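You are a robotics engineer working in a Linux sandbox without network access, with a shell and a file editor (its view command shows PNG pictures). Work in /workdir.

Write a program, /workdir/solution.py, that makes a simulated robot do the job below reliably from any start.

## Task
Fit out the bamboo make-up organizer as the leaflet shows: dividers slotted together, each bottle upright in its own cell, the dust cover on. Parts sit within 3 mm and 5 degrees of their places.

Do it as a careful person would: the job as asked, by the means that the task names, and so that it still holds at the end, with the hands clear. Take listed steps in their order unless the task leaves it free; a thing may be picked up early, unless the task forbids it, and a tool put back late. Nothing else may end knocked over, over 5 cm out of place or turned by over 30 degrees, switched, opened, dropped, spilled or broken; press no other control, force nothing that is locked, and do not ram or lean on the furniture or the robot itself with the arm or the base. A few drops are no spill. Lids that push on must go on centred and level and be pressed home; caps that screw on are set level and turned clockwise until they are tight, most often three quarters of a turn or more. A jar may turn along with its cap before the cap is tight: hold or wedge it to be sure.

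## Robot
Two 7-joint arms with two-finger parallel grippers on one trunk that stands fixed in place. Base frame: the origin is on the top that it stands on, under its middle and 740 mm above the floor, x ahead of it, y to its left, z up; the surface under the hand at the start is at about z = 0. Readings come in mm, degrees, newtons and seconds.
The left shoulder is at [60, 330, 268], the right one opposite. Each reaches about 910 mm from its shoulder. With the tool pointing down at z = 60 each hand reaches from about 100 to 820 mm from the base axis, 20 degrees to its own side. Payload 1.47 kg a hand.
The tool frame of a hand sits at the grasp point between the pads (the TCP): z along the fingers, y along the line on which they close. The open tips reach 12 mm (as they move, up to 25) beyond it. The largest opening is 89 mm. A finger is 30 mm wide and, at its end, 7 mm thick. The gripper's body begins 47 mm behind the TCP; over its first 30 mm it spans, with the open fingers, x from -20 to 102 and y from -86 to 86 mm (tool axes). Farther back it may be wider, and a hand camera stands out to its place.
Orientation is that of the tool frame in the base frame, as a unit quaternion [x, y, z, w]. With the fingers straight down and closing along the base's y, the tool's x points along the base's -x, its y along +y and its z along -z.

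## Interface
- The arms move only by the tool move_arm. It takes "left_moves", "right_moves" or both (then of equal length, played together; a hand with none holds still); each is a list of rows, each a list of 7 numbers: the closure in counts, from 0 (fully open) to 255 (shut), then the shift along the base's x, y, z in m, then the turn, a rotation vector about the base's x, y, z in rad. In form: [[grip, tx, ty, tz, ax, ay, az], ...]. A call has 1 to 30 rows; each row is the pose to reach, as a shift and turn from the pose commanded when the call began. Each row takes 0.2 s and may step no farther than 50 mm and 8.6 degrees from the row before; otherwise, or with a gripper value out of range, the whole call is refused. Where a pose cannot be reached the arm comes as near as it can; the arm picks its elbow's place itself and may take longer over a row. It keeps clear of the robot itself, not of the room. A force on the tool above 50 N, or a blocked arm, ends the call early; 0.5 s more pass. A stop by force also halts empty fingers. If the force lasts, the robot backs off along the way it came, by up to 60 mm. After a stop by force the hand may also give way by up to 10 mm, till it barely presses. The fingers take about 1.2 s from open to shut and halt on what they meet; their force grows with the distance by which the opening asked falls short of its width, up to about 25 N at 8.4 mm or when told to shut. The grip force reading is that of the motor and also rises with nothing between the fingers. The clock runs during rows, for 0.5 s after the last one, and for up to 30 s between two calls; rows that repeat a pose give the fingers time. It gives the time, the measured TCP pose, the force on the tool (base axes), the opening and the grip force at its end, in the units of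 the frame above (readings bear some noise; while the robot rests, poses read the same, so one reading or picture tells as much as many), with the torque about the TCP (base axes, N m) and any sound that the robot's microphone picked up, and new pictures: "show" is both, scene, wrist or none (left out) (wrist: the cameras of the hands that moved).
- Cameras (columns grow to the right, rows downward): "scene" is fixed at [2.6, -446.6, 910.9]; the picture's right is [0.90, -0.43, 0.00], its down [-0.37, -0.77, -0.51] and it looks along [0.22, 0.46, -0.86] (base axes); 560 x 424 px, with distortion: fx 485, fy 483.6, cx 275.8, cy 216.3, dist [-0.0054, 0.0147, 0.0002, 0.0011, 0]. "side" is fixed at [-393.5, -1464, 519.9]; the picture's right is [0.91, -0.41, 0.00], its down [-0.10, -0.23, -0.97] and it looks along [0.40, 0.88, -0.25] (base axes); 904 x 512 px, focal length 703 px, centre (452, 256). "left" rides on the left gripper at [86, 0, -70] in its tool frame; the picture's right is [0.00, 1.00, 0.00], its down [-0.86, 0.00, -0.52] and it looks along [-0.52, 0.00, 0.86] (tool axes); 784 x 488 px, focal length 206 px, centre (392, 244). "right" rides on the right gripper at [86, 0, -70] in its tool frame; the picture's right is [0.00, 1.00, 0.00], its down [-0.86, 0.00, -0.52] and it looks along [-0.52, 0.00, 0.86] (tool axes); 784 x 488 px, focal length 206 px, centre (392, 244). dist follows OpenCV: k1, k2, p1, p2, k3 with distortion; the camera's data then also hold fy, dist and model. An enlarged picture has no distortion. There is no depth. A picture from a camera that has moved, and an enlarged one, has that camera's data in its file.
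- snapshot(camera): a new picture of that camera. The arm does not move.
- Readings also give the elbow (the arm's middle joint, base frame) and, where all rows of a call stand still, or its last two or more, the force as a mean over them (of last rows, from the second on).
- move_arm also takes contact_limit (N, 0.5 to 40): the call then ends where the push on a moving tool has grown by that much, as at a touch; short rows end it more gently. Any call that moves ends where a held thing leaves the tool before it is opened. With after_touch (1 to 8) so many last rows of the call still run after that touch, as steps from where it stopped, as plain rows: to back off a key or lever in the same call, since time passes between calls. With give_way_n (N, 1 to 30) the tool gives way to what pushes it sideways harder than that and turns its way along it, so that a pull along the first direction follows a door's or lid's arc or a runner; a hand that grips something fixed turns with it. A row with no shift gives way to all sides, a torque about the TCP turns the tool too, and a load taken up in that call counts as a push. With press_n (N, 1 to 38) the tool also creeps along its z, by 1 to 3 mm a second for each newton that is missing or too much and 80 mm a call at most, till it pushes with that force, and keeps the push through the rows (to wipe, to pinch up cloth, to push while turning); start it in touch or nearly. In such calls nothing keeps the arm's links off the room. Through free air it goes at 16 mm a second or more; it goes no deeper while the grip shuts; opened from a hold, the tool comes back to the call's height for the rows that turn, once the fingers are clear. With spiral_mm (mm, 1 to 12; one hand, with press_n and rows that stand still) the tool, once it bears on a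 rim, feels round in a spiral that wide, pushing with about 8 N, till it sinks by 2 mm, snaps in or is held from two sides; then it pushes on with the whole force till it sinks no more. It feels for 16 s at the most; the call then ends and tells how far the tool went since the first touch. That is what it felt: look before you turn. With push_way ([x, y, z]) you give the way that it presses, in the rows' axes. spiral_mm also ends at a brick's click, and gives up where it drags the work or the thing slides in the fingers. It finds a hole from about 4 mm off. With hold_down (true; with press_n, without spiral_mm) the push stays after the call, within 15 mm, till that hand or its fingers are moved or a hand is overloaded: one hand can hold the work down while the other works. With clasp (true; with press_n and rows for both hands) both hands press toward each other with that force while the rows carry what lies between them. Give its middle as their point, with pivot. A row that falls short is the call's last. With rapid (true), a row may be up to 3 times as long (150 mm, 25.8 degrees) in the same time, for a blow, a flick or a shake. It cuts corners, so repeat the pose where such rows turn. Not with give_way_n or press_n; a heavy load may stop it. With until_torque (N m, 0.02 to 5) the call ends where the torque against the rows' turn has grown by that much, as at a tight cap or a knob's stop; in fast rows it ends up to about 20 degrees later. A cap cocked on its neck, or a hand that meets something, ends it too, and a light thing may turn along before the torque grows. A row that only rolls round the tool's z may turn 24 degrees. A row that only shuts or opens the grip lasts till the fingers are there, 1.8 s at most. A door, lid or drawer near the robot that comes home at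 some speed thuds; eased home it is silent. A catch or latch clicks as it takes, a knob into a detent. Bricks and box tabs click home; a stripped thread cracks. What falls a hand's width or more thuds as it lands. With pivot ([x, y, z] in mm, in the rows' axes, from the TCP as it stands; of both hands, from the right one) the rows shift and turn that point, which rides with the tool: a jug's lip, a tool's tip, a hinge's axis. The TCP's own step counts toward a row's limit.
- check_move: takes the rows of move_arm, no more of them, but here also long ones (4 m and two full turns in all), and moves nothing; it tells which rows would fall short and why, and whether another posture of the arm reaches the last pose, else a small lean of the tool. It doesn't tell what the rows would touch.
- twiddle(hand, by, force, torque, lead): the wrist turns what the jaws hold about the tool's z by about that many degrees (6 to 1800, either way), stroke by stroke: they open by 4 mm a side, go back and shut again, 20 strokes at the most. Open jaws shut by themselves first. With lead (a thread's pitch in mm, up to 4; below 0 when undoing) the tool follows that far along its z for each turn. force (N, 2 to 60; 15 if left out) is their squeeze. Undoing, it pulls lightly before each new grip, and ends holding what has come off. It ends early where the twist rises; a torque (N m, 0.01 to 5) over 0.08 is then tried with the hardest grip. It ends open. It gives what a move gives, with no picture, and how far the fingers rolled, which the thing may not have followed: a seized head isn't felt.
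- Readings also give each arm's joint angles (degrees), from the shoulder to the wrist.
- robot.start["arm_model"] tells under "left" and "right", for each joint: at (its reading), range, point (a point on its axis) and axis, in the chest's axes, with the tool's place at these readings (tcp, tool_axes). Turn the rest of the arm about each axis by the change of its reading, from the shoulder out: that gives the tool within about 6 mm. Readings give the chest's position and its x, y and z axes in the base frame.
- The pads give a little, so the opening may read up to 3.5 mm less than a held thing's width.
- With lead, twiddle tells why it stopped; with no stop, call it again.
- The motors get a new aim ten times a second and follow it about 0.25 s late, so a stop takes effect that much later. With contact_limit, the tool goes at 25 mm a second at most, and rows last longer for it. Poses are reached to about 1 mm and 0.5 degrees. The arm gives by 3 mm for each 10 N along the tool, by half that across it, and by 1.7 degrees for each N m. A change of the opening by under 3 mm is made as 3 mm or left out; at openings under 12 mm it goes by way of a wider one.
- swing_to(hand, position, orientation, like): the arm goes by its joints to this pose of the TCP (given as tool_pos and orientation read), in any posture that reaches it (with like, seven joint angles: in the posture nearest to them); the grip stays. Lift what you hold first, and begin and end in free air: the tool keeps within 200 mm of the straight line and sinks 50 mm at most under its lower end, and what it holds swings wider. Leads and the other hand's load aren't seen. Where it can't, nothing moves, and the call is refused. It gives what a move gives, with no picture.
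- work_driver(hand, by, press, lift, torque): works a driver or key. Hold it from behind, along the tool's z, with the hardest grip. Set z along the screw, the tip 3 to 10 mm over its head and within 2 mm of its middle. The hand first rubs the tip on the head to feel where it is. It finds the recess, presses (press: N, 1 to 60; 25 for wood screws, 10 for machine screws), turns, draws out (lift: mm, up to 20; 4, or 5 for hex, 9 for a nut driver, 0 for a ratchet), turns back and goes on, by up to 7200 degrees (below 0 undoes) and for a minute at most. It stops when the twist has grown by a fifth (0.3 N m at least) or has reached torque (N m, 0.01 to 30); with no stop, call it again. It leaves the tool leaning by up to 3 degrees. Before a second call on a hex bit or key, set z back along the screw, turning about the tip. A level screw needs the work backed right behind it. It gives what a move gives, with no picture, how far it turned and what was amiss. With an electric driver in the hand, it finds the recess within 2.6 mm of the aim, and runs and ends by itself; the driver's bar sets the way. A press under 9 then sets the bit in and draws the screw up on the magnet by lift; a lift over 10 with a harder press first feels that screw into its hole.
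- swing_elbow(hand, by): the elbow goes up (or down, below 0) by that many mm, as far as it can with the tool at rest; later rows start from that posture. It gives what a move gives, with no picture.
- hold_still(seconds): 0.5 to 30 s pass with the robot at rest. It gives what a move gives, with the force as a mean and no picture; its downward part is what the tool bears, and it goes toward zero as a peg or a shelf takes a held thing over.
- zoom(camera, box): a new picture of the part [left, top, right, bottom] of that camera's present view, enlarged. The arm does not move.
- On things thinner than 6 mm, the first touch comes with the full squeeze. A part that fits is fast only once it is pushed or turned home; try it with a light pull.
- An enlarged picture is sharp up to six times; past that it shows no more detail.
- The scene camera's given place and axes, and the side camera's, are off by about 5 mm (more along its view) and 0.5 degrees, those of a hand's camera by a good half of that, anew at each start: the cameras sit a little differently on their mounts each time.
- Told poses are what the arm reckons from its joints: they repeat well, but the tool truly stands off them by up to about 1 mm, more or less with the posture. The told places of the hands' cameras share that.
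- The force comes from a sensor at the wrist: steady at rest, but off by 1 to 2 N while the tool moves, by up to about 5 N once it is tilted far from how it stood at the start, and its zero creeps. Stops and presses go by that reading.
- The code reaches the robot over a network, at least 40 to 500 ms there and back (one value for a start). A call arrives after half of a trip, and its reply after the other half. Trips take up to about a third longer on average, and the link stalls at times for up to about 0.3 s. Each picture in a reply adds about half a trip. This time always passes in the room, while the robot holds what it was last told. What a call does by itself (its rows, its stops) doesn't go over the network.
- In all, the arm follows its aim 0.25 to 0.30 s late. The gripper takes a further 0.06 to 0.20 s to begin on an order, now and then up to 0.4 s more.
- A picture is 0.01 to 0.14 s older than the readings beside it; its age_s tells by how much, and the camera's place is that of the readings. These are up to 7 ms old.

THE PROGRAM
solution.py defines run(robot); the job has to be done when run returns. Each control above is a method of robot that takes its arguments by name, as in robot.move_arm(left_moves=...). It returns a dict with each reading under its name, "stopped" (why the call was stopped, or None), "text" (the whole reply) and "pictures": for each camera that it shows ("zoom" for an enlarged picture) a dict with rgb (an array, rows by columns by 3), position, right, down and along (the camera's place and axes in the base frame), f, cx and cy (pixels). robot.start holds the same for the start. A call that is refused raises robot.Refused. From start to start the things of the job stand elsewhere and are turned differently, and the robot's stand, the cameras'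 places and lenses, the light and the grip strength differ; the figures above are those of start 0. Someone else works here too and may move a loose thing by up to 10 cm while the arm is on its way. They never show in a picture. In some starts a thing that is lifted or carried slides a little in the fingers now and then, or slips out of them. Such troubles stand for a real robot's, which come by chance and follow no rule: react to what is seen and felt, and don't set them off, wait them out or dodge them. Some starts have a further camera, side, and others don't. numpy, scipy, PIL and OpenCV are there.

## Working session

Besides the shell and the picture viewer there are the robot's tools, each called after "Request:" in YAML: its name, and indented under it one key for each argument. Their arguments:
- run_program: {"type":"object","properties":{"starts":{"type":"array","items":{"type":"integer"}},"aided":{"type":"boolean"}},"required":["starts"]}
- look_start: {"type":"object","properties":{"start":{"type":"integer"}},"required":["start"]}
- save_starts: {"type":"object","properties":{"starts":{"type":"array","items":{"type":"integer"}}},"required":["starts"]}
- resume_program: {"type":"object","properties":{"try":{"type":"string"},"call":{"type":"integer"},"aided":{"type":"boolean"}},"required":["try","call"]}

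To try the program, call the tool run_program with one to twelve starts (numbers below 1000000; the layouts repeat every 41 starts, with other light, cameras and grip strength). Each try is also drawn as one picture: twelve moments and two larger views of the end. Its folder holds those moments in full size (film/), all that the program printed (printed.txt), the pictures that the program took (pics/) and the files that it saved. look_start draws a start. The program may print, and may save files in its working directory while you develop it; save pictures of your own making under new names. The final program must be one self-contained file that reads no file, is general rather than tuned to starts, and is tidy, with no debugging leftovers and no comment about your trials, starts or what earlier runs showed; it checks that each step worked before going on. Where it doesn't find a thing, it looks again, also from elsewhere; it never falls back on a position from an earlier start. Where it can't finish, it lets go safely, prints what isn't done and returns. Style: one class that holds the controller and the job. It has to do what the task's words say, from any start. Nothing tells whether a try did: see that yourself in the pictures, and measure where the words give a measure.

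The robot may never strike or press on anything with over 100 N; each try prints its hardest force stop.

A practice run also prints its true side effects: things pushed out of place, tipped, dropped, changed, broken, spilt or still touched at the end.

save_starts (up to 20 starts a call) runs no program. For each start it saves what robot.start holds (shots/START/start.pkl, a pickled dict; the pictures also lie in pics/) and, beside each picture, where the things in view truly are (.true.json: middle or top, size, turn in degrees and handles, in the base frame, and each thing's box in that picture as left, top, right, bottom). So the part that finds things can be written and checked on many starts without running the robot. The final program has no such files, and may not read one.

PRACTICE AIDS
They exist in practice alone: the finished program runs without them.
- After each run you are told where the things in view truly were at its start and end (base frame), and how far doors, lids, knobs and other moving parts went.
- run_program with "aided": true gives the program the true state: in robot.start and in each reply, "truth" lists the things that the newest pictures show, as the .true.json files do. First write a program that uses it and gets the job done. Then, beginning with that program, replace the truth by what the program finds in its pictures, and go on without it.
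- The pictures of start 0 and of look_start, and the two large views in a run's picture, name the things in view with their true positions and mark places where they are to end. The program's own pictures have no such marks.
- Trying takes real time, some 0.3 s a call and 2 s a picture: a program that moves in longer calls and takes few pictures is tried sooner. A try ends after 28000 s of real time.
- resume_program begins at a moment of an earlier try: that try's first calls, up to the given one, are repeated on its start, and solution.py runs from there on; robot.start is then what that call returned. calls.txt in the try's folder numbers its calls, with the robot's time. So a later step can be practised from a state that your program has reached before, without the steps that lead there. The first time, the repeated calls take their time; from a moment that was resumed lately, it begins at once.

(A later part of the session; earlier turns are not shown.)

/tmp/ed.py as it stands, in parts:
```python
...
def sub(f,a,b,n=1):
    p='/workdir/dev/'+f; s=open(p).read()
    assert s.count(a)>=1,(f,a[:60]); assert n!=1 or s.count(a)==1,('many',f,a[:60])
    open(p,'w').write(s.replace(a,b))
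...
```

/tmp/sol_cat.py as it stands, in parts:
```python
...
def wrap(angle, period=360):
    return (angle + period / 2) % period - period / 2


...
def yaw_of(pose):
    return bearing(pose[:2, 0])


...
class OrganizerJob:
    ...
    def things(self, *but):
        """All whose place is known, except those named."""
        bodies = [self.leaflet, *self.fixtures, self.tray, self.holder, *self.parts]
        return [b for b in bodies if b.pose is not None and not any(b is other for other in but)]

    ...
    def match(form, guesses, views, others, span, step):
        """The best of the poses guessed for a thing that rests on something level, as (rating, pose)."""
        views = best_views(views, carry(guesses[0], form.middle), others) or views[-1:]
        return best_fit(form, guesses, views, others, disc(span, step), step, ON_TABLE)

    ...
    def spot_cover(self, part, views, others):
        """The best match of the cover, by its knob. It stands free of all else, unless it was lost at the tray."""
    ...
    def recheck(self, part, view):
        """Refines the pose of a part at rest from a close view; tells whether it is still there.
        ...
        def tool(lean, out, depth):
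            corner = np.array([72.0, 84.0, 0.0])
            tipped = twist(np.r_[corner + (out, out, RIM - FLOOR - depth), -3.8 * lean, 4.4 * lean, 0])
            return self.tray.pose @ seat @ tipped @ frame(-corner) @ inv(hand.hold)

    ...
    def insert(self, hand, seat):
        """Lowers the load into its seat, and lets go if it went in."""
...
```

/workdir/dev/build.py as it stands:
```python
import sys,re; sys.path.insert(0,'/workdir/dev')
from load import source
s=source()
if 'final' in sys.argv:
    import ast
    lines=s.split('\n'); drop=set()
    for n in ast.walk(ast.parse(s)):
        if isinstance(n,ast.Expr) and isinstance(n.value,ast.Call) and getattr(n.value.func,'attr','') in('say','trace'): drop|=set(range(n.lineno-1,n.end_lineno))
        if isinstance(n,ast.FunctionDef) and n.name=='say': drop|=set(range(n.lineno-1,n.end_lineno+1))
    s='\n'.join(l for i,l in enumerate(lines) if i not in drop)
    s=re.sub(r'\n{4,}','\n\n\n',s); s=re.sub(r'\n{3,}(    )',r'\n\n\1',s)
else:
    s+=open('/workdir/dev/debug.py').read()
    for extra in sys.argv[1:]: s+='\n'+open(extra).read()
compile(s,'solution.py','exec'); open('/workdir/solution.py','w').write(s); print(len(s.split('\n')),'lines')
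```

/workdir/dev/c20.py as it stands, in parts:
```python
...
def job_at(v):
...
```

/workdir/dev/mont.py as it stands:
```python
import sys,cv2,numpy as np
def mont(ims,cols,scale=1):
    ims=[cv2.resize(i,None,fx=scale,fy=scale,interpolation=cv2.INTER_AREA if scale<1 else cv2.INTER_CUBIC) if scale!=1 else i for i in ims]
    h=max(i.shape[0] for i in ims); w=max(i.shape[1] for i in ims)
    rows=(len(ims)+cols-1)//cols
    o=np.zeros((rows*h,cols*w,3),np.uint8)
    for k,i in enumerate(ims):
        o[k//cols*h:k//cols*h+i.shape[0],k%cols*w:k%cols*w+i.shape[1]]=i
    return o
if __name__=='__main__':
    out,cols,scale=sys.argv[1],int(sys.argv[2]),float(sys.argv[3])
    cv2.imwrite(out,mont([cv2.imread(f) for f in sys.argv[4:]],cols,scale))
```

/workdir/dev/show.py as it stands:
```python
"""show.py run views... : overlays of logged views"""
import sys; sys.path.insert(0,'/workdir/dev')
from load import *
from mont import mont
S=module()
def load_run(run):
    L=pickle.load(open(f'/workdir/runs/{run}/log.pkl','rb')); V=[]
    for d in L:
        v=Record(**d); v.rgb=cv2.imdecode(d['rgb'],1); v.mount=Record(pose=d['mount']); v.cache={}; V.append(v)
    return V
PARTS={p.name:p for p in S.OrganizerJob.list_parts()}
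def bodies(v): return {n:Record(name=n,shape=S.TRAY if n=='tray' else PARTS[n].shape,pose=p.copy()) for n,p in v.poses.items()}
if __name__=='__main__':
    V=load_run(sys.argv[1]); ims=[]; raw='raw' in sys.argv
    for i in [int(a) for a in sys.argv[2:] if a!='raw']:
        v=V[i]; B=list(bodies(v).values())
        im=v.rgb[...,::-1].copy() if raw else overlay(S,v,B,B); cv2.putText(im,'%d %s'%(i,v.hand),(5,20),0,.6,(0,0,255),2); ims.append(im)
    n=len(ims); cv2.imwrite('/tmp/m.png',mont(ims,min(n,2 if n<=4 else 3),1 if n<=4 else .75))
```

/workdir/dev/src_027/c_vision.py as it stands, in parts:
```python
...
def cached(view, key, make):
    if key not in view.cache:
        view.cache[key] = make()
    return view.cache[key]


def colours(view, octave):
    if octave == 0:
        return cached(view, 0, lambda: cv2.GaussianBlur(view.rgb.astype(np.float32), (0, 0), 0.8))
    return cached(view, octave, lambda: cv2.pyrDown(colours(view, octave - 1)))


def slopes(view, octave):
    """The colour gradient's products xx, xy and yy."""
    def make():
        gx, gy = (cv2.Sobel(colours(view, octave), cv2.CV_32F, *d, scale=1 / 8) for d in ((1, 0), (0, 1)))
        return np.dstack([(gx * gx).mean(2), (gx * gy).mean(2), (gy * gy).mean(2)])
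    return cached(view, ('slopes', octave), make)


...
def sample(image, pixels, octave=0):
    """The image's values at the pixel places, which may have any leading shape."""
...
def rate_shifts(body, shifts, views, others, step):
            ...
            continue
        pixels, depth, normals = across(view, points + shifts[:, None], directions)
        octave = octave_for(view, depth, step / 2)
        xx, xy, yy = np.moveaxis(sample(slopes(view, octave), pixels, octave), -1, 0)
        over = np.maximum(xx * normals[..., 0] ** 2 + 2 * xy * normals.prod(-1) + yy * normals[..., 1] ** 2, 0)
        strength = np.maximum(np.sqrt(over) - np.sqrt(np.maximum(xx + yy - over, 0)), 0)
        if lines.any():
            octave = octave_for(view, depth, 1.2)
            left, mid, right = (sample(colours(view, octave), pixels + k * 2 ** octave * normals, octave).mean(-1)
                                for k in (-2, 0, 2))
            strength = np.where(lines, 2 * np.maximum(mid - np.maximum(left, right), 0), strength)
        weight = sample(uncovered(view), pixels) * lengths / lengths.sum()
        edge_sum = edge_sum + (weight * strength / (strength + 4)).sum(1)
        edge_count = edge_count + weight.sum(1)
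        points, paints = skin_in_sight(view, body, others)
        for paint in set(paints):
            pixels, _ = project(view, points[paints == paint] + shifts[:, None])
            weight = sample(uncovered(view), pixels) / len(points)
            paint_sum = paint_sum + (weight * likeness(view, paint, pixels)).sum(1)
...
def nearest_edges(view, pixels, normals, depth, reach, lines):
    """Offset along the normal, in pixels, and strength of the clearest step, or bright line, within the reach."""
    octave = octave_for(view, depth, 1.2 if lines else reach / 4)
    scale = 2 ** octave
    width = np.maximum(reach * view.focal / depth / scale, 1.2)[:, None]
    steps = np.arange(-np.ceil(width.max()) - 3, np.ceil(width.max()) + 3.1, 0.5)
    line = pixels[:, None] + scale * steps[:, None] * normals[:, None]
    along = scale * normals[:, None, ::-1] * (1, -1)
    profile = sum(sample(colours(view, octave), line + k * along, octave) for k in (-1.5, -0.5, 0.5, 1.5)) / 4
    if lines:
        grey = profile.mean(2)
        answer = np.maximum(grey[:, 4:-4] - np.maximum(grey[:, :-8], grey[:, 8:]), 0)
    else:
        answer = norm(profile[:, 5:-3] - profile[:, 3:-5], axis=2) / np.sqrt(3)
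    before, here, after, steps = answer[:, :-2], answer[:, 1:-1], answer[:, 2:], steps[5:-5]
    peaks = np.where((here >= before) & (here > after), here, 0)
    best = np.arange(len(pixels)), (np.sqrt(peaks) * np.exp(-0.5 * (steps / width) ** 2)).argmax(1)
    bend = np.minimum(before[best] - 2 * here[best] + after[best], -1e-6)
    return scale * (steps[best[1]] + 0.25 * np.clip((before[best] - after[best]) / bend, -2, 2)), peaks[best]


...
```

View /tmp/m.png

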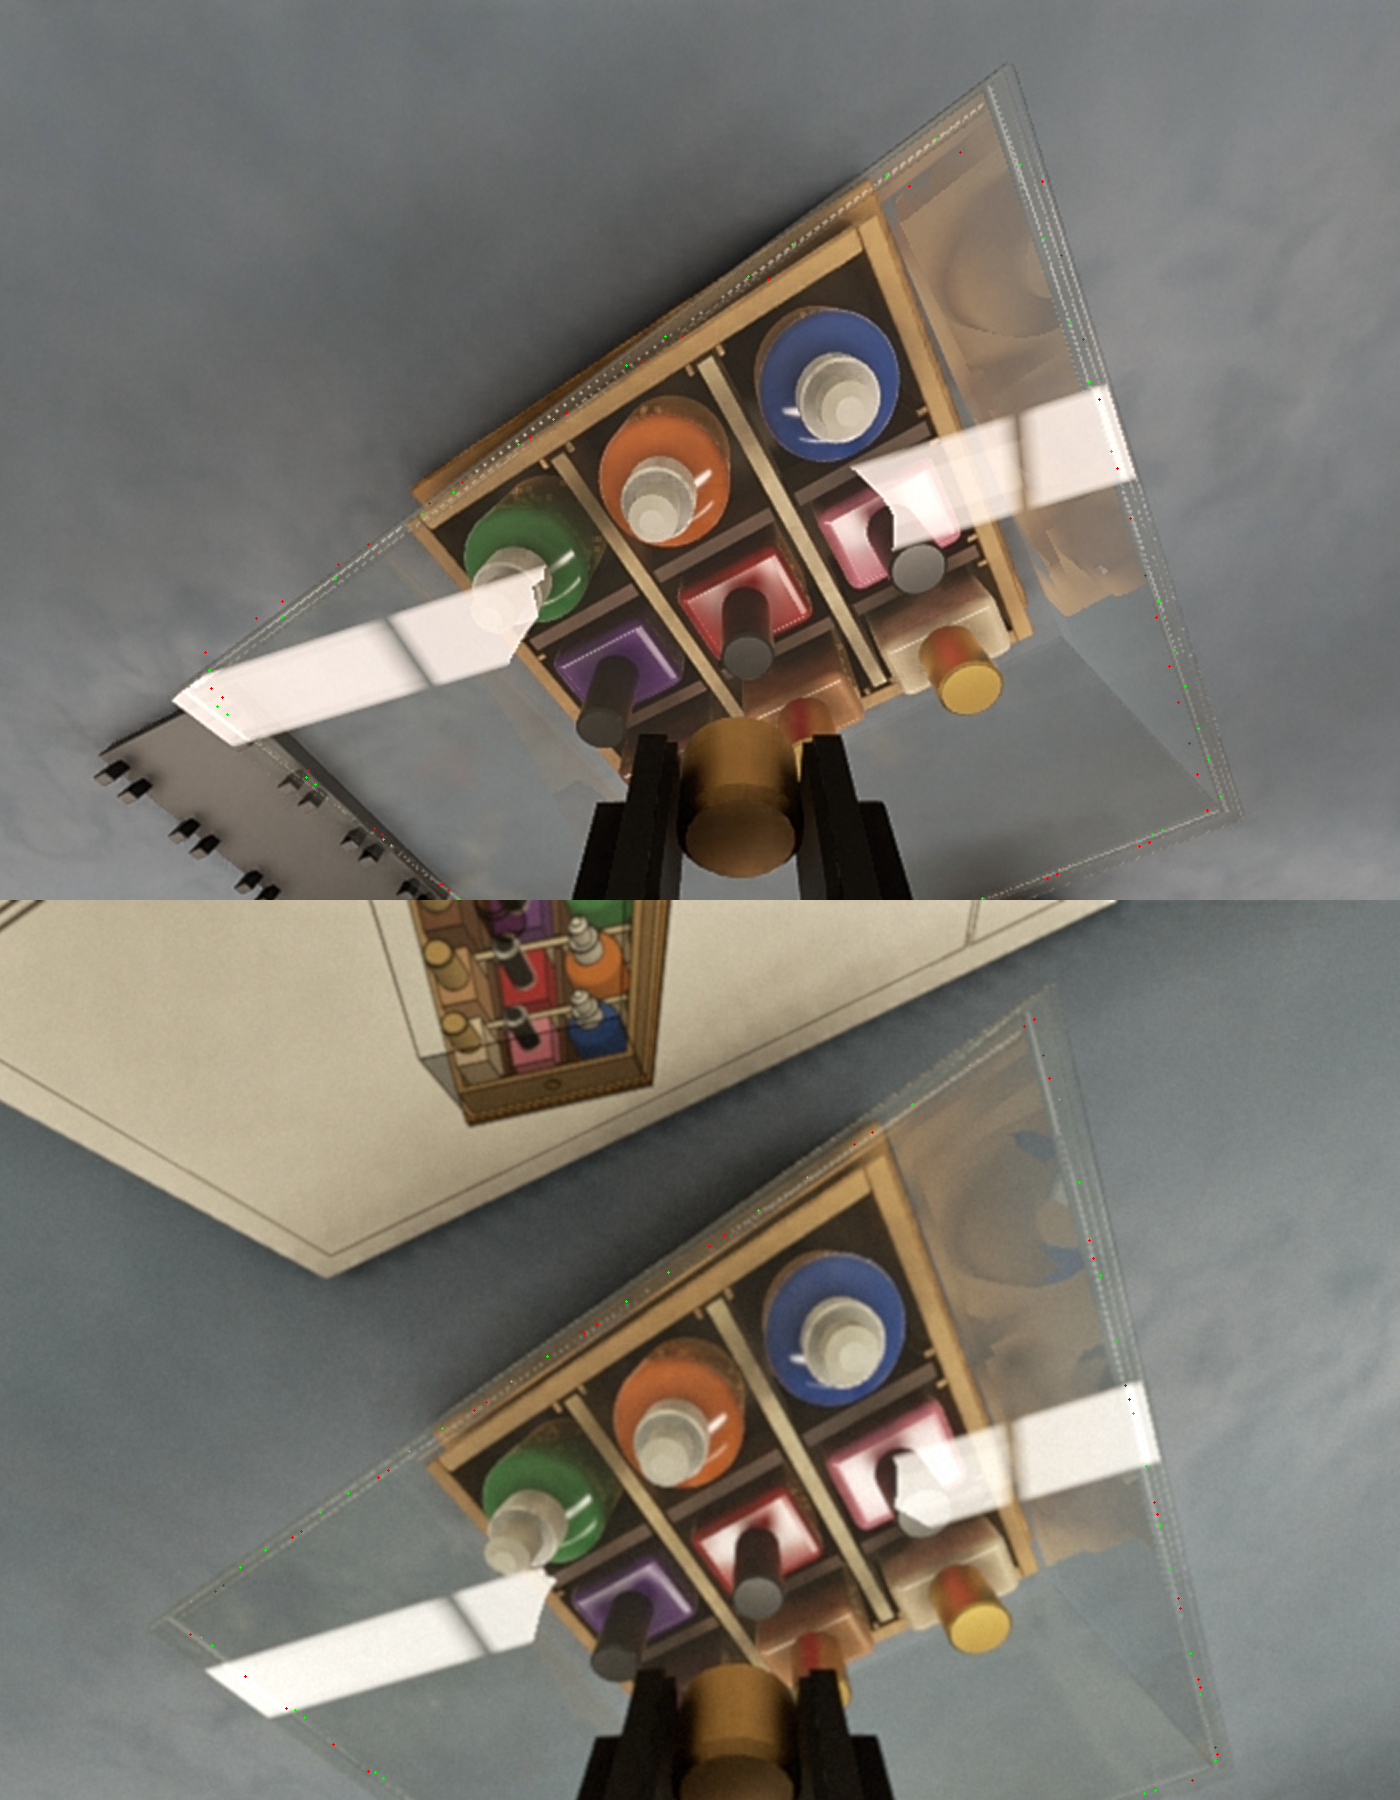

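```bash
cd /workdir/dev; rm -rf src_030; cp -r src src_030; cat load.py; cat ed.py; python3 - <<'E'
from ed import *
sub('src/c_vision.py','''def slopes(view, octave):''','''def threads(view, octave):
    """The picture with nothing left but its hair-thin bright lines."""
    if octave == 0:
        return cached(view, 'threads', lambda: cv2.morphologyEx(view.rgb.mean(2, np.float32), cv2.MORPH_TOPHAT,
                                                                np.ones((TH, TH))))
    return cached(view, ('threads', octave), lambda: cv2.pyrDown(threads(view, octave - 1)))


import os
TH = int(os.environ.get('TH', 5))
GAIN = float(os.environ.get('GAIN', 2))


def slopes(view, octave):''')
sub('src/c_vision.py','''(sample(colours(view, octave), pixels + k * 2 ** octave * normals, octave).mean(-1)
                                for k in (-2, 0, 2))
            strength = np.where(lines, 2 * np.maximum''','''(sample(threads(view, octave), pixels + k * 2 ** octave * normals, octave)
                                for k in (-2, 0, 2))
            strength = np.where(lines, GAIN * np.maximum''')
sub('src/c_vision.py','''    profile = sum(sample(colours(view, octave), line + k * along, octave) for k in (-1.5, -0.5, 0.5, 1.5)) / 4
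    if lines:
        grey = profile.mean(2)
        answer = np.maximum(grey[:, 4:-4] - np.maximum(grey[:, :-8], grey[:, 8:]), 0)''','''    image = (threads if lines else colours)(view, octave)
    profile = sum(sample(image, line + k * along, octave) for k in (-1.5, -0.5, 0.5, 1.5)) / 4
    if lines:
        answer = GAIN / 2 * np.maximum(profile[:, 4:-4] - np.maximum(profile[:, :-8], profile[:, 8:]), 0)''')
E
cd ..; python3 dev/build.py; cd dev; for TH in 3 5; do for GAIN in 2 4; do echo TH $TH $GAIN; TH=$TH GAIN=$GAIN python3 c26.py cover | head -4; done; done
```

```text
import glob,pickle,numpy as np,cv2,sys
from types import SimpleNamespace as Record
def source(): return '\n'.join(open(f).read() for f in sorted(glob.glob('/workdir/dev/src/*.py')))
def module():
    import types
    m=types.ModuleType('sol'); open('/tmp/sol_cat.py','w').write(source()); exec(compile(source(),'/tmp/sol_cat.py','exec'),m.__dict__); return m
TRUTH=pickle.load(open('/workdir/dev/truth.pkl','rb'))
SURVEY=(12,26,36,11,23,4,20,34,6,25)
np.set_printoptions(precision=2,suppress=True,linewidth=160)
def mkview(S,v,mounts,reading=None,hand=None):
    from scipy.spatial.transform import Rotation as R
    r=reading or v['reading']; h=hand or v['cam']
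    told=S.frame(v['position'],R.from_matrix(np.array([v['right'],v['down'],v['along']]).T).as_matrix())
    tool=S.frame(r[h+'_tool_pos'],R.from_quat(r[h+'_orientation']).as_matrix())
    return Record(rgb=v['rgb'],told=told,mount=mounts[h],focal=v['f'],centre=np.array([v['cx'],v['cy']])-.5,tool=tool,opening=r[h+'_opening'],cache={},hand=h,tag=v.get('tag'))
def newmounts(): return {h:Record(pose=np.eye(4)) for h in('left','right')}
def overlay(S,view,bodies,others=(),scale=1,col=(0,255,0),im=None):
    if im is None:
        im=view.rgb[...,::-1].copy(); m=S.uncovered(view)<.5; im[m]=im[m]*.7+(0,0,60)
        im=cv2.resize(im,None,fx=scale,fy=scale,interpolation=cv2.INTER_CUBIC)
    for b in bodies:
        P=S.outline(view,b,[o for o in others if o is not b])[0]; uv,d=S.project(view,P)
        for u in ((uv+.5)*scale).astype(int):
            if 0<=u[0]<im.shape[1] and 0<=u[1]<im.shape[0]: im[u[1],u[0]]=col
    return im
def true_of(s,word): return [t for t in TRUTH[s] if word in t['name']]
import re
def sub(f,a,b,n=1):
    p='/workdir/dev/'+f; s=open(p).read()
    assert s.count(a)>=1,(f,a[:60]); assert n!=1 or s.count(a)==1,('many',f,a[:60])
    open(p,'w').write(s.replace(a,b))
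def between(f,a,b,new):
    p='/workdir/dev/'+f; s=open(p).read(); i=s.index(a); j=s.index(b,i+1) if b else len(s)
    open(p,'w').write(s[:i]+new+s[j:])
1885 lines
TH 3 2
now      32 rms [0.82 0.62 0.88 0.38 0.49 0.54] max [2.13 1.57 1.55 0.92 0.94]
y1       32 rms [0.71 0.67 0.87 0.42 0.52 0.55] max [1.61 1.41 1.53 1.04 1.16]
y2       32 rms [0.7  0.68 0.89 0.52 0.54 0.55] max [1.8  1.37 1.5  1.4  1.32]
y1x      32 rms [0.86 0.71 0.96 0.45 0.52 0.55] max [2.61 1.65 2.26 1.04 1.16]
TH 3 4
now      32 rms [0.84 0.66 0.83 0.37 0.56 0.6 ] max [2.15 1.58 1.54 0.81 1.44]
y1       32 rms [0.74 0.69 0.85 0.43 0.54 0.62] max [1.81 1.61 1.52 0.98 1.14]
y2       32 rms [0.71 0.7  0.84 0.42 0.49 0.62] max [1.86 1.42 1.54 1.37 1.1 ]
y1x      32 rms [0.83 0.76 0.89 0.51 0.52 0.62] max [2.26 1.67 1.89 1.48 1.14]
TH 5 2
now      32 rms [0.83 0.64 1.28 0.36 0.55 0.58] max [2.4  1.51 5.63 0.81 1.5 ]
y1       32 rms [0.73 0.7  0.77 0.45 0.5  0.59] max [1.87 1.69 1.46 1.37 1.15]
y2       32 rms [0.66 0.65 0.83 0.47 0.44 0.59] max [1.65 1.39 1.44 1.4  1.01]
y1x      32 rms [0.77 0.64 0.75 0.45 0.48 0.59] max [1.82 1.41 1.46 1.42 0.95]
TH 5 4
now      32 rms [0.85 0.59 1.44 0.36 0.46 0.64] max [2.69 1.51 6.76 0.86 0.78]
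y1       32 rms [0.7  0.66 0.77 0.45 0.54 0.66] max [1.87 1.93 1.46 1.36 1.72]
y2       32 rms [0.7  0.65 0.77 0.51 0.52 0.66] max [1.73 1.74 1.45 1.39 1.02]
y1x      32 rms [0.76 0.65 0.73 0.46 0.48 0.66] max [1.85 1.45 1.44 1.42 0.95]
```

```bash
cd /workdir/dev; cat > c27.py <<'E'
"""offline cover find + recheck"""
import sys,re,glob,time,pickle,os; sys.path.insert(0,'/workdir/dev')
import load
if os.environ.get('OLD'): load.source=lambda:'\n'.join(open(f).read() for f in sorted(glob.glob('/workdir/dev/src_030/*.py')))
from c20 import *
from multiprocessing import Pool
def err(pose,v):
    t=[t for t in v.truth if 'cover' in t['name']]
    if not t: return None
    t=t[0]; return [*(np.array(t['centre'][:2])-pose[:2,3]),S.wrap(t['yaw']-S.yaw_of(pose),180)]
def one(d):
    out=[]; V=load_run(d.split('/')[-1]); first=True
    for l in open(d+'/log.txt'):
        m=re.match(r'.*\|v(\d+)\] (find|recheck) dust cover',l)
        if not m: continue
        i=int(m[1]); v=V[i]
        if m[2]=='find' and first:
            first=False
            nxt=V[i+1]; J=job_at(nxt); J.say=lambda *a:0; p=J.parts[-1]; p.pose=None
            for w in V[:i+1]: w.mount=[u for u in V[i+1:] if u.hand==w.hand][0].mount if [u for u in V[i+1:] if u.hand==w.hand] else w.mount
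            score,pose=J.spot_cover(p,V[:i+1],J.things(p)); ts=[w for w in V[:i+1] if w.truth and err(pose,w)]
            out.append(('find',d[-11:],i,[*err(pose,ts[-1]),score]))
            for w in V[:i+1]: w.cache.clear()
        elif m[2]=='recheck':
            J=job_at(v); sc=[]; J.say=lambda *a:sc.append(a[2]); p=J.parts[-1]
            if J.recheck(p,v) and err(p.pose,v): out.append(('near' if v.tool[2,3]<130 else 'over',d[-11:],i,[*err(p.pose,v),sc[0]]))
            else: out.append(('lost',d[-11:],i,[0,0,0,sc[0]]))
            v.cache.clear()
    return out
if __name__=='__main__':
    R=sum(Pool(2).map(one,sorted(glob.glob('/workdir/runs/02[489]_*')+glob.glob('/workdir/runs/030_*')),1),[])
    for k in('find','over','near','lost'):
        e=np.array([r[3] for r in R if r[0]==k])
        if len(e): print(k,len(e),'rms',np.sqrt((e**2).mean(0)),'max',abs(e).max(0),'min',e[:,3].min().round(2))
    for r in R:
        if abs(r[3][2])>1.6 or norm(r[3][:2])>4 or r[0]=='lost': print(r[:3],np.array(r[3]))
E
echo OLD; OLD=1 python3 c27.py; echo 5 2; TH=5 GAIN=2 python3 c27.py; echo 3 3;  TH=3 GAIN=3 python3 c27.py
```

```text
OLD
find 32 rms [156.25  76.51   5.21   0.72] max [627.   306.    29.     0.82] min 0.0
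over 46 rms [0.68 1.24 1.6  0.56] max [1.73 5.48 6.63 0.65] min 0.45
near 32 rms [0.81 0.68 0.89 0.55] max [2.15 1.82 2.4  0.62] min 0.48
lost 5 rms [0.   0.   0.   0.26] max [0.   0.   0.   0.42] min 0.18
('lost', '024_start63', 140) [0.   0.   0.   0.18]
('near', '024_start66', 173) [-0.97  0.84  1.94  0.6 ]
('find', '024_start72', 17) [-1.54  5.09  0.99  0.6 ]
('near', '028_start61', 160) [-2.15 -1.26  2.3   0.53]
('near', '028_start83', 147) [ 0.78 -1.82  2.02  0.57]
('find', '028_start85', 17) [627. 306.  -5.   0.]
('over', '029_start79', 225) [-1.71  0.22 -2.67  0.49]
('over', '029_start79', 245) [-0.68 -0.94 -6.63  0.5 ]
('over', '029_start79', 247) [-0.44  5.15  5.29  0.48]
('over', '029_start79', 248) [0.1  5.48 4.89 0.47]
('lost', '029_start79', 249) [0.   0.   0.   0.42]
('find', '029_start85', 19) [623. 306.  29.   0.]
('lost', '030_start97', 142) [0.   0.   0.   0.22]
('lost', '030_start97', 144) [0.   0.   0.   0.21]
('near', '030_start98', 145) [-0.02  1.03 -2.4   0.5 ]
('lost', '030_start99', 148) [0.   0.   0.   0.18]
5 2
find 32 rms [156.25  76.01  17.01   0.72] max [627.   304.    69.     0.82] min 0.0
over 45 rms [1.19 1.33 1.88 0.64] max [6.5  6.49 8.96 0.72] min 0.47
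near 32 rms [0.71 0.52 0.65 0.64] max [1.93 1.31 1.66 0.72] min 0.55
lost 6 rms [0.   0.   0.   0.32] max [0.   0.   0.   0.44] min 0.16
('lost', '024_start63', 140) [0.   0.   0.   0.18]
('find', '024_start72', 17) [-1.78  4.75  0.72  0.6 ]
('near', '024_start72', 145) [-0.47  0.59  1.66  0.65]
('find', '028_start85', 17) [627. 304. -67.   0.]
('over', '029_start79', 225) [-6.5   1.47  0.13  0.55]
('over', '029_start79', 245) [-2.11  0.76 -6.19  0.51]
('lost', '029_start79', 246) [0.   0.   0.   0.44]
('over', '029_start79', 247) [-0.37  4.27  5.58  0.49]
('over', '029_start79', 248) [0.08 6.49 8.96 0.47]
('lost', '029_start79', 249) [0.   0.   0.   0.43]
('find', '029_start85', 19) [623. 304. -69.   0.]
('lost', '030_start97', 142) [0.   0.   0.   0.32]
('lost', '030_start97', 144) [0.   0.   0.   0.25]
('lost', '030_start99', 148) [0.   0.   0.   0.16]
3 3
find 32 rms [155.75  75.51  12.89   0.72] max [623.   302.    65.     0.82] min 0.0
over 46 rms [1.34 1.47 1.96 0.65] max [ 6.47  5.66 10.78  0.74] min 0.46
near 32 rms [0.65 0.59 0.5  0.65] max [1.86 1.2  1.42 0.78] min 0.54
lost 5 rms [0.   0.   0.   0.29] max [0.   0.   0.   0.42] min 0.16
('lost', '024_start63', 140) [0.   0.   0.   0.19]
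('find', '024_start72', 17) [-1.77  4.62  0.81  0.6 ]
('find', '028_start85', 17) [623. 302. -65.   0.]
('over', '029_start79', 225) [-6.47  1.55  0.05  0.55]
('over', '029_start79', 245) [ 4.36 -0.86 -0.2   0.53]
('over', '029_start79', 246) [-1.6   4.71 -4.67  0.46]
('over', '029_start79', 247) [-0.53  5.04  5.24  0.48]
('over', '029_start79', 248) [ 0.08  5.66 10.78  0.47]
('lost', '029_start79', 249) [0.   0.   0.   0.42]
('find', '029_start85', 19) [623. 302.  33.   0.]
('lost', '030_start97', 142) [0.   0.   0.   0.33]
('lost', '030_start97', 144) [0.   0.   0.   0.24]
('lost', '030_start99', 148) [0.   0.   0.   0.16]
```

```bash
cd /workdir; sed -n '/plan dust cover/,$p' runs/029_start79/log.txt | cut -c1-200 | grep -v "true load\|hook\|] tray" | head -50; python3 dev/show.py 029_start79 225 245 247 249
```

```text
[1369|c953|v206] plan dust cover left spot 0.00 tilt -0.00 rolls 40.98 -29.29 room 93.00 20.78
[1376|c957|v207] recheck dust cover 0.54 [-0.44  0.12 -0.5 ]
[1383|c962|v208] recheck dust cover 0.51 [-0.05  0.1  -0.26]
[1385|c963|v208] grip 23.90 [ -4.   0.  14. 137.  -0.  43.  40.]
[1385|c964|v209] load 0.44 [ 0.04 -0.45  0.08  0.02 -0.74 -0.22]
[1392|c969|v211] load 0.40 [ 3.34  0.02  0.05  0.1   0.64 -0.17]
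[1392|c969|v211] SLIDE dust cover [0.58 0.54 6.44] tilt 1 yaw 1.05
[1392|c969|v211] LOADOFF [-3.44  0.62  6.39] yaw 0.88 tilt 1 gap 23.90
[1396|c973|v213] load 0.43 [ 0.95 -1.   -0.02  0.01  0.33  0.17]
[1396|c973|v213] SLIDE dust cover [0.62 0.61 6.33] tilt 0 yaw 1.30
[1396|c973|v213] LOADOFF [-4.69  1.69  6.32] yaw 1.29 tilt 0 gap 23.90
[1431|c1006|v213] EASE left 10.1 14.9:-0.8,1.7,-1.0 13.4:1.2,-0.9,2.4 12.2:1.2,-1.0,2.6 12.2:1.0,-0.8,2.4 11.6:1.8,-1.3,3.5 11.1:1.9,-1.5,3.8 10.8:1.2,-0.9,2.8 10.2:1.2,-0.6,2.8
[1431|c1006|v213] NOT PLACED True None 18.09
[1436|c1013|v216] load 0.40 [ 2.63  0.31 -0.02  0.18  0.08  0.21]
[1436|c1013|v216] SLIDE dust cover [ 2.26 -0.72  7.2 ] tilt 2 yaw 0.30
[1436|c1013|v216] LOADOFF [-5.77  0.22  7.23] yaw 0.51 tilt 2 gap 23.90
[1441|c1017|v218] load 0.41 [-0.56 -0.41  0.    0.21  0.03  0.27]
[1441|c1017|v218] SLIDE dust cover [2.82 0.25 6.71] tilt 2 yaw -0.10
[1441|c1017|v218] LOADOFF [-4.69  1.78  6.74] yaw 0.38 tilt 2 gap 23.90
[1476|c1050|v218] EASE left 10.2 14.4:1.4,0.0,1.0 13.8:1.6,-1.3,2.9 13.8:1.9,-1.5,3.3 13.7:1.3,-0.9,2.0 12.5:1.8,-1.2,2.7 12.4:1.3,-0.7,2.0 11.9:1.8,-1.2,2.9 11.8:1.3,-0.8,2.0 10.2:1.9,-0.6,3.4
[1476|c1050|v218] NOT PLACED True None 18.23
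[1481|c1057|v221] load 0.41 [ 0.88 -0.57  0.03 -0.2   0.39  0.41]
[1481|c1057|v221] SLIDE dust cover [ 2.66 -0.75  7.49] tilt 2 yaw -0.18
[1481|c1057|v221] LOADOFF [-6.16  1.09  7.54] yaw 0.70 tilt 2 gap 23.90
[1486|c1061|v223] load 0.43 [-0.74  1.09 -0.01  0.07 -0.27  0.29]
[1486|c1061|v223] SLIDE dust cover [ 2.46 -0.17  7.71] tilt 2 yaw -0.68
[1486|c1061|v223] LOADOFF [-5.35  0.6   7.74] yaw 0.51 tilt 2 gap 23.90
[1519|c1092|v223] EASE left 12.7 14.9:1.3,-1.0,3.0 14.7:1.5,-1.3,3.1 14.6:1.4,-0.7,2.9 14.8:1.2,0.3,0.7 14.1:0.6,-0.6,2.0 13.5:1.9,-1.1,3.4 13.4:1.9,-1.5,3.6
[1519|c1092|v223] NOT PLACED True None 20.68
[1522|c1095|v224] PUT BACK dust cover
[1547|c1113|v224] EASE left 8.0 12.5:0.9,-0.3,1.4 11.0:0.9,0.1,1.7 9.7:1.0,-0.2,2.0 8.3:0.9,-0.0,1.8 8.0:0.8,0.0,3.9 7.9:-0.7,0.7,3.8 8.0:0.1,-0.7,3.4 8.0:-0.3,-0.6,3.9 8.0:0.3,-0.1,5.0
[1553|c1118|v225] recheck dust cover 0.50 [-6.28 -1.69 -3.9 ]
[1555|c1121|v225] plan dust cover left spot 0.00 tilt -0.31 rolls -7.61 -74.40 room 100.00 16.11
[1558|c1124|v226] recheck dust cover 0.49 [-1.36  1.5   5.34]
[1560|c1127|v227] recheck dust cover 0.53 [-0.27  0.7  -1.9 ]
[1565|c1131|v228] recheck dust cover 0.48 [-0.22  0.11  1.73]
[1567|c1132|v228] grip 23.90 [  2.  -2.   8. 138.   0.  44.  -4.]
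[1567|c1133|v229] load 0.29 [ 4.96 -1.08 -0.03  0.04 -0.11  0.46]
[1567|c1133|v229] SLIDE dust cover [ 1.63 -0.26  7.44] tilt 0 yaw 0.89
[1567|c1133|v229] LOADOFF [ 1.63 -0.26  7.44] yaw 0.89 tilt 0 gap 23.90
[1574|c1138|v231] load 0.39 [-3.75  0.59  0.01 -0.12  0.05 -0.52]
[1574|c1138|v231] SLIDE dust cover [ 1.   -0.69  7.85] tilt 0 yaw 0.43
[1574|c1138|v231] LOADOFF [ 4.7  -1.4   7.84] yaw -0.09 tilt 0 gap 23.90
[1579|c1142|v233] load 0.42 [-0.45  0.67 -0.1   0.55  1.01 -0.31]
[1579|c1142|v233] SLIDE dust cover [ 0.69 -0.01  7.95] tilt 1 yaw 0.84
[1579|c1142|v233] LOADOFF [ 3.76 -0.83  7.99] yaw 0.02 tilt 1 gap 23.90
[1588|c1150|v233] NOT PLACED True None 43.89
[1592|c1157|v236] load 0.38 [-0.31  0.66  0.05 -0.04 -0.23  0.3 ]
[1592|c1157|v236] SLIDE dust cover [1.05 0.56 7.75] tilt 2 yaw 0.20
[1592|c1157|v236] LOADOFF [ 4.67 -0.95  7.75] yaw -0.33 tilt 2 gap 23.90
```

View /tmp/m.png

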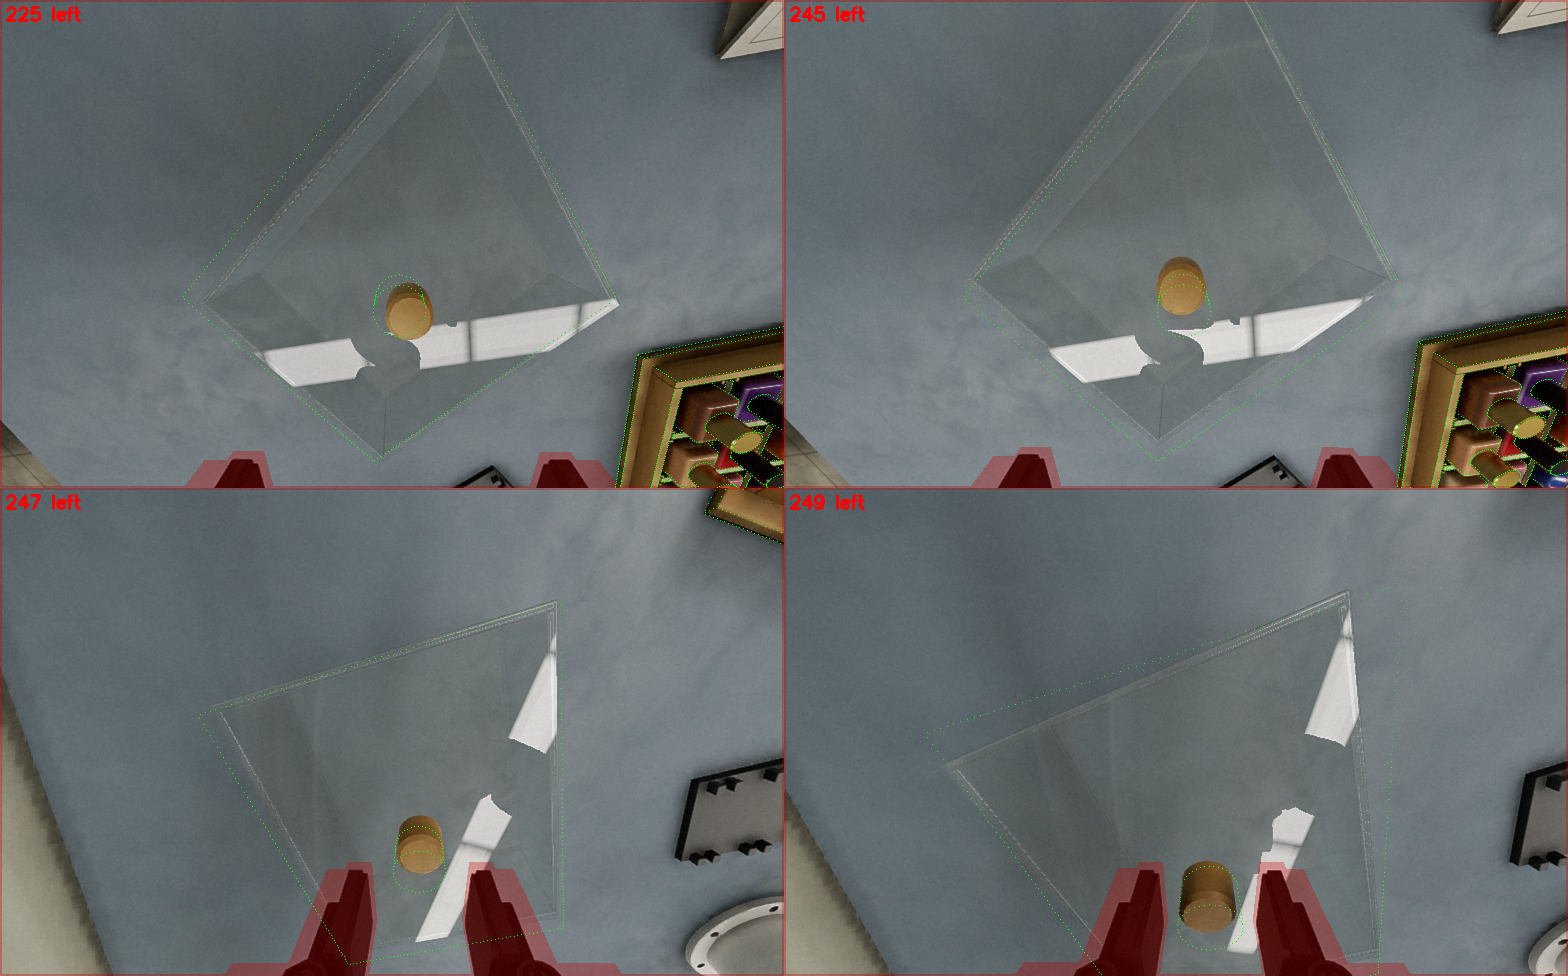

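```bash
cd /workdir/dev; python3 - <<'E'
from ed import *
sub('src/c_vision.py','''        return cached(view, 'threads', lambda: cv2.morphologyEx(view.rgb.mean(2, np.float32), cv2.MORPH_TOPHAT,
                                                                np.ones((TH, TH))))''','''        return cached(view, 'threads',
                      lambda: cv2.morphologyEx(view.rgb.mean(2, np.float32), cv2.MORPH_TOPHAT, np.ones((5, 5))))''')
sub('src/c_vision.py','''import os
TH = int(os.environ.get('TH', 5))
GAIN = float(os.environ.get('GAIN', 2))


''','')
sub('src/c_vision.py','GAIN * np.maximum','2 * np.maximum')
sub('src/c_vision.py','GAIN / 2 * ','')
E
time python3 c26.py 'foundation|lacquer' | cut -c1-150 | head -40; grep -h "SLIDE" ../runs/02[489]_*/log.txt ../runs/030*/log.txt | grep -v "cover\|divider" | cut -c1-110 | head -40
```

```text
now      173 rms [0.73 0.61 0.73 0.44 0.56 0.64] max [2.7  1.76 2.16 1.76 1.2 ]
y4       173 rms [0.74 0.62 0.72 0.76 0.55 0.65] max [2.68 1.59 2.16 3.8  1.42]
('now', '024_start59', 81, 'brown foundation') [ 2.41  0.5   0.86 -0.58  0.47  0.51]
('y4', '024_start59', 81, 'brown foundation') [ 2.42  0.47  0.87 -0.67  0.48  0.52]
('now', '024_start72', 81, 'brown foundation') [ 2.01 -0.38  1.6   0.15  0.6   0.65]
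('y4', '024_start72', 81, 'brown foundation') [ 1.99 -0.36  1.59  0.24  0.59  0.65]
('y4', '028_start83', 112, 'purple lacquer') [ 0.61  0.16  0.93  3.8  -0.15  0.56]
('now', '028_start87', 65, 'cream foundation') [ 1.61  1.48  1.16 -0.23 -0.85  0.48]
('y4', '028_start87', 65, 'cream foundation') [ 1.61  1.48  1.15 -0.29 -0.85  0.48]
('now', '028_start87', 77, 'beige foundation') [ 1.61  1.2   0.95  0.59 -0.6   0.45]
('y4', '028_start87', 77, 'beige foundation') [ 1.61  1.21  0.95  0.68 -0.58  0.45]
('y4', '029_start85', 88, 'brown foundation') [ 2.01  0.05  0.8  -0.9  -0.1   0.48]
('now', '029_start90', 65, 'cream foundation') [ 2.7   0.21  1.    0.23 -0.48  0.76]
('y4', '029_start90', 65, 'cream foundation') [ 2.68  0.21  0.99  0.25 -0.49  0.76]
('now', '029_start90', 86, 'brown foundation') [1.99 0.29 0.9  0.03 0.3  0.63]
('y4', '029_start90', 86, 'brown foundation') [ 1.99  0.23  0.78 -1.08  0.21  0.63]
('y4', '030_start94', 92, 'brown foundation') [-0.36 -0.01 -0.1  -3.2   0.56  0.68]
[1029|c671|v114] SLIDE pink lacquer [0.63 0.11 6.18] tilt 2 yaw 3.87
[1035|c675|v116] SLIDE pink lacquer [-0.03 -0.38  6.16] tilt 1 yaw 3.84
[ 867|c577|v121] SLIDE blue serum [ 0.22 -0.03  4.72] tilt 0 yaw 27.67
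[ 873|c581|v123] SLIDE blue serum [-0.11 -0.51  4.52] tilt 1 yaw 27.75
[ 484|c363|v65] SLIDE cream foundation [ 2.57 -0.15 -0.72] tilt 1 yaw 0.33
[ 783|c610|v120] SLIDE blue serum [ 1.26 -0.15  2.8 ] tilt 1 yaw -55.15
[ 788|c614|v122] SLIDE blue serum [1.48 0.54 3.32] tilt 0 yaw -54.99
[ 620|c422|v83] SLIDE brown foundation [0.1  0.46 4.16] tilt 1 yaw -3.23
[ 625|c426|v85] SLIDE brown foundation [ 0.73 -0.23  4.58] tilt 1 yaw -2.72
[ 689|c473|v96] SLIDE pink lacquer [0.99 0.36 3.68] tilt 0 yaw -2.18
[ 694|c477|v98] SLIDE pink lacquer [0.93 0.15 4.  ] tilt 1 yaw -2.39
[ 647|c486|v98] SLIDE pink lacquer [ 0.27 -0.17  3.01] tilt 1 yaw 8.60
[ 913|c542|v90] SLIDE brown foundation [0.19 0.15 2.66] tilt 0 yaw 3.30
[ 576|c368|v65] SLIDE cream foundation [-0.26 -0.43  3.06] tilt 0 yaw -2.98
[ 581|c372|v67] SLIDE cream foundation [-0.47 -0.39  2.96] tilt 0 yaw -2.59
[ 621|c403|v74] SLIDE beige foundation [-0.26  0.37  2.94] tilt 1 yaw 1.87
[ 627|c407|v76] SLIDE beige foundation [-1.05 -0.34  2.84] tilt 0 yaw 2.64
[ 862|c557|v117] SLIDE blue serum [0.63 0.3  4.81] tilt 2 yaw 40.40
[ 868|c561|v119] SLIDE blue serum [0.21 0.01 5.4 ] tilt 0 yaw 39.71
[ 519|c388|v74] SLIDE beige foundation [-0.2   1.    4.75] tilt 0 yaw -3.66
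[ 524|c392|v76] SLIDE beige foundation [-0.41  0.78  4.85] tilt 0 yaw -3.26
real	1m55.390s
user	3m36.972s
sys	0m2.487s
```

```bash
cd /workdir; sed -n '1,60p' runs/030_start96/log.txt | cut -c1-170 | tail -42; python3 dev/show.py 030_start96 26 27 28 29 raw
```

```text
[ 179|c89|v22] tone 53.434757 86.23665 28.85437
[ 179|c89|v22] stock {'tray': (216, 23, -89), 'long divider 1': (247, 251, -70), 'long divider 2': (210, 237, -70), 'short divider 1': (322, 279, -70), 'short divider 2':
[ 188|c96|v22] plan long divider 1 left spot 0.00 tilt 0.00 rolls -46.96 61.99 room 13.00 12.50
[ 195|c100|v23] recheck long divider 1 0.67 [ 1.24 -0.36  0.08]
[ 206|c107|v24] recheck long divider 1 0.61 [-0.21  0.16 -0.02]
[ 208|c108|v24] grip 4.70 [ 10. -35.  23. 181.  24.  35. -60.]
[ 208|c109|v25] load 0.57 [-0.13 -0.5  -0.12 -0.11  0.32 -0.04]
[ 208|c109|v25]   true load [-0.1   0.53  0.12] yaw -0.56 tilt 0 gap 4.70
[ 210|c110|v25] LOSE long divider 1 [247.04 250.79  99.82] {'name': 'long brown divider', 'centre': [235.0, 244.0, 18.0], 'size': [153.0, 5.0, 30.0], 'yaw': -68.0, 'tilt'
[ 210|c110|v25] DROP left stopped in row 6 (left hand): the held thing left the tool; the commanded pose is now the measured one [-0.92  0.19  0.19  0.07  0.09 -0.  ] 0.0
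[ 213|c113|v26] find long divider 1 0.28 [250.58 251.08  20.5   79.22 -50.8  -50.8 ]
[ 220|c116|v27] find long divider 1 0.25 [254.38 252.65  20.5   79.07 -51.13 -51.13]
[ 243|c124|v28] find long divider 1 0.33 [251.97 252.2   20.5   78.81 -51.72 -51.72]
[ 272|c133|v29] find long divider 1 0.60 [247.37 249.79  20.5   78.88 -51.55 -51.55]
[ 285|c139|v31] study 0.41 2
[ 285|c139|v31]   true study [ 0.33  1.35 -2.5 ] yaw -1.67 tilt 120 90.00
[ 285|c139|v31] LOSE long divider 1 [247.37 249.79  20.5 ] {'name': 'long brown divider', 'centre': [235.0, 244.0, 18.0], 'size': [153.0, 5.0, 30.0], 'yaw': -68.0, 'tilt'
[ 301|c142|v32] find long divider 1 0.28 [251.58 251.77  20.5   79.35 -50.49 -50.49]
[ 308|c145|v33] find long divider 1 0.26 [252.35 251.73  20.5   78.95 -51.41 -51.41]
[ 332|c153|v34] find long divider 1 0.34 [250.36 249.74  20.5   76.82 -55.94 -55.94]
[ 360|c162|v35] find long divider 1 0.61 [247.42 249.85  20.5   78.89 -51.53 -51.53]
[ 373|c168|v37] study 0.42 2
[ 373|c168|v37]   true study [ 0.36  1.27 -2.5 ] yaw -1.70 tilt 120 90.00
[ 373|c168|v37] LOSE long divider 1 [247.42 249.85  20.5 ] {'name': 'long brown divider', 'centre': [235.0, 244.0, 18.0], 'size': [153.0, 5.0, 30.0], 'yaw': -68.0, 'tilt'
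[ 389|c171|v38] find long divider 1 0.29 [250.2  250.81  20.5   79.16 -50.94 -50.94]
[ 397|c174|v39] find long divider 1 0.26 [252.33 251.6   20.5   78.89 -51.54 -51.54]
[ 419|c182|v40] find long divider 1 0.33 [250.12 249.59  20.5   76.88 -55.82 -55.82]
[ 448|c191|v41] find long divider 1 0.60 [249.12 251.27  20.5   78.79 -51.76 -51.76]
[ 462|c197|v43] study 0.41 2
[ 462|c197|v43]   true study [ 1.06 -0.85 -2.5 ] yaw -1.40 tilt 120 90.00
[ 462|c197|v43] LOSE long divider 1 [249.12 251.27  20.5 ] {'name': 'long brown divider', 'centre': [235.0, 244.0, 18.0], 'size': [153.0, 5.0, 30.0], 'yaw': -68.0, 'tilt'
[ 477|c200|v44] find long divider 1 0.26 [251.75 251.24  20.5   78.96 -51.37 -51.37]
[ 485|c203|v45] find long divider 1 0.25 [252.52 251.52  20.5   78.85 -51.62 -51.62]
[ 508|c211|v46] find long divider 1 0.30 [249.87 249.41  20.5   76.75 -56.1  -56.1 ]
[ 536|c220|v47] find long divider 1 0.61 [247.4  249.79  20.5   78.92 -51.47 -51.47]
[ 550|c226|v49] study 0.50 2
[ 550|c226|v49]   true study [-0.77  1.41 -1.49] yaw 1.02 tilt 0 2.35
[ 565|c229|v49] plan long divider 1 left spot -5.20 tilt -12.92 rolls -27.27 53.73 room 5.40 12.50
[ 568|c232|v50] recheck long divider 1 0.62 [-0.01  0.57  2.14]
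[ 579|c239|v51] recheck long divider 1 0.68 [-0.01  0.5  -0.57]
[ 581|c240|v51] grip 4.70 [ 40. -31.   1. 177. -10.  44. -20.]
[ 581|c241|v52] load 0.22 [ 0.04  0.22 -0.    0.03 -0.09  0.29]
```

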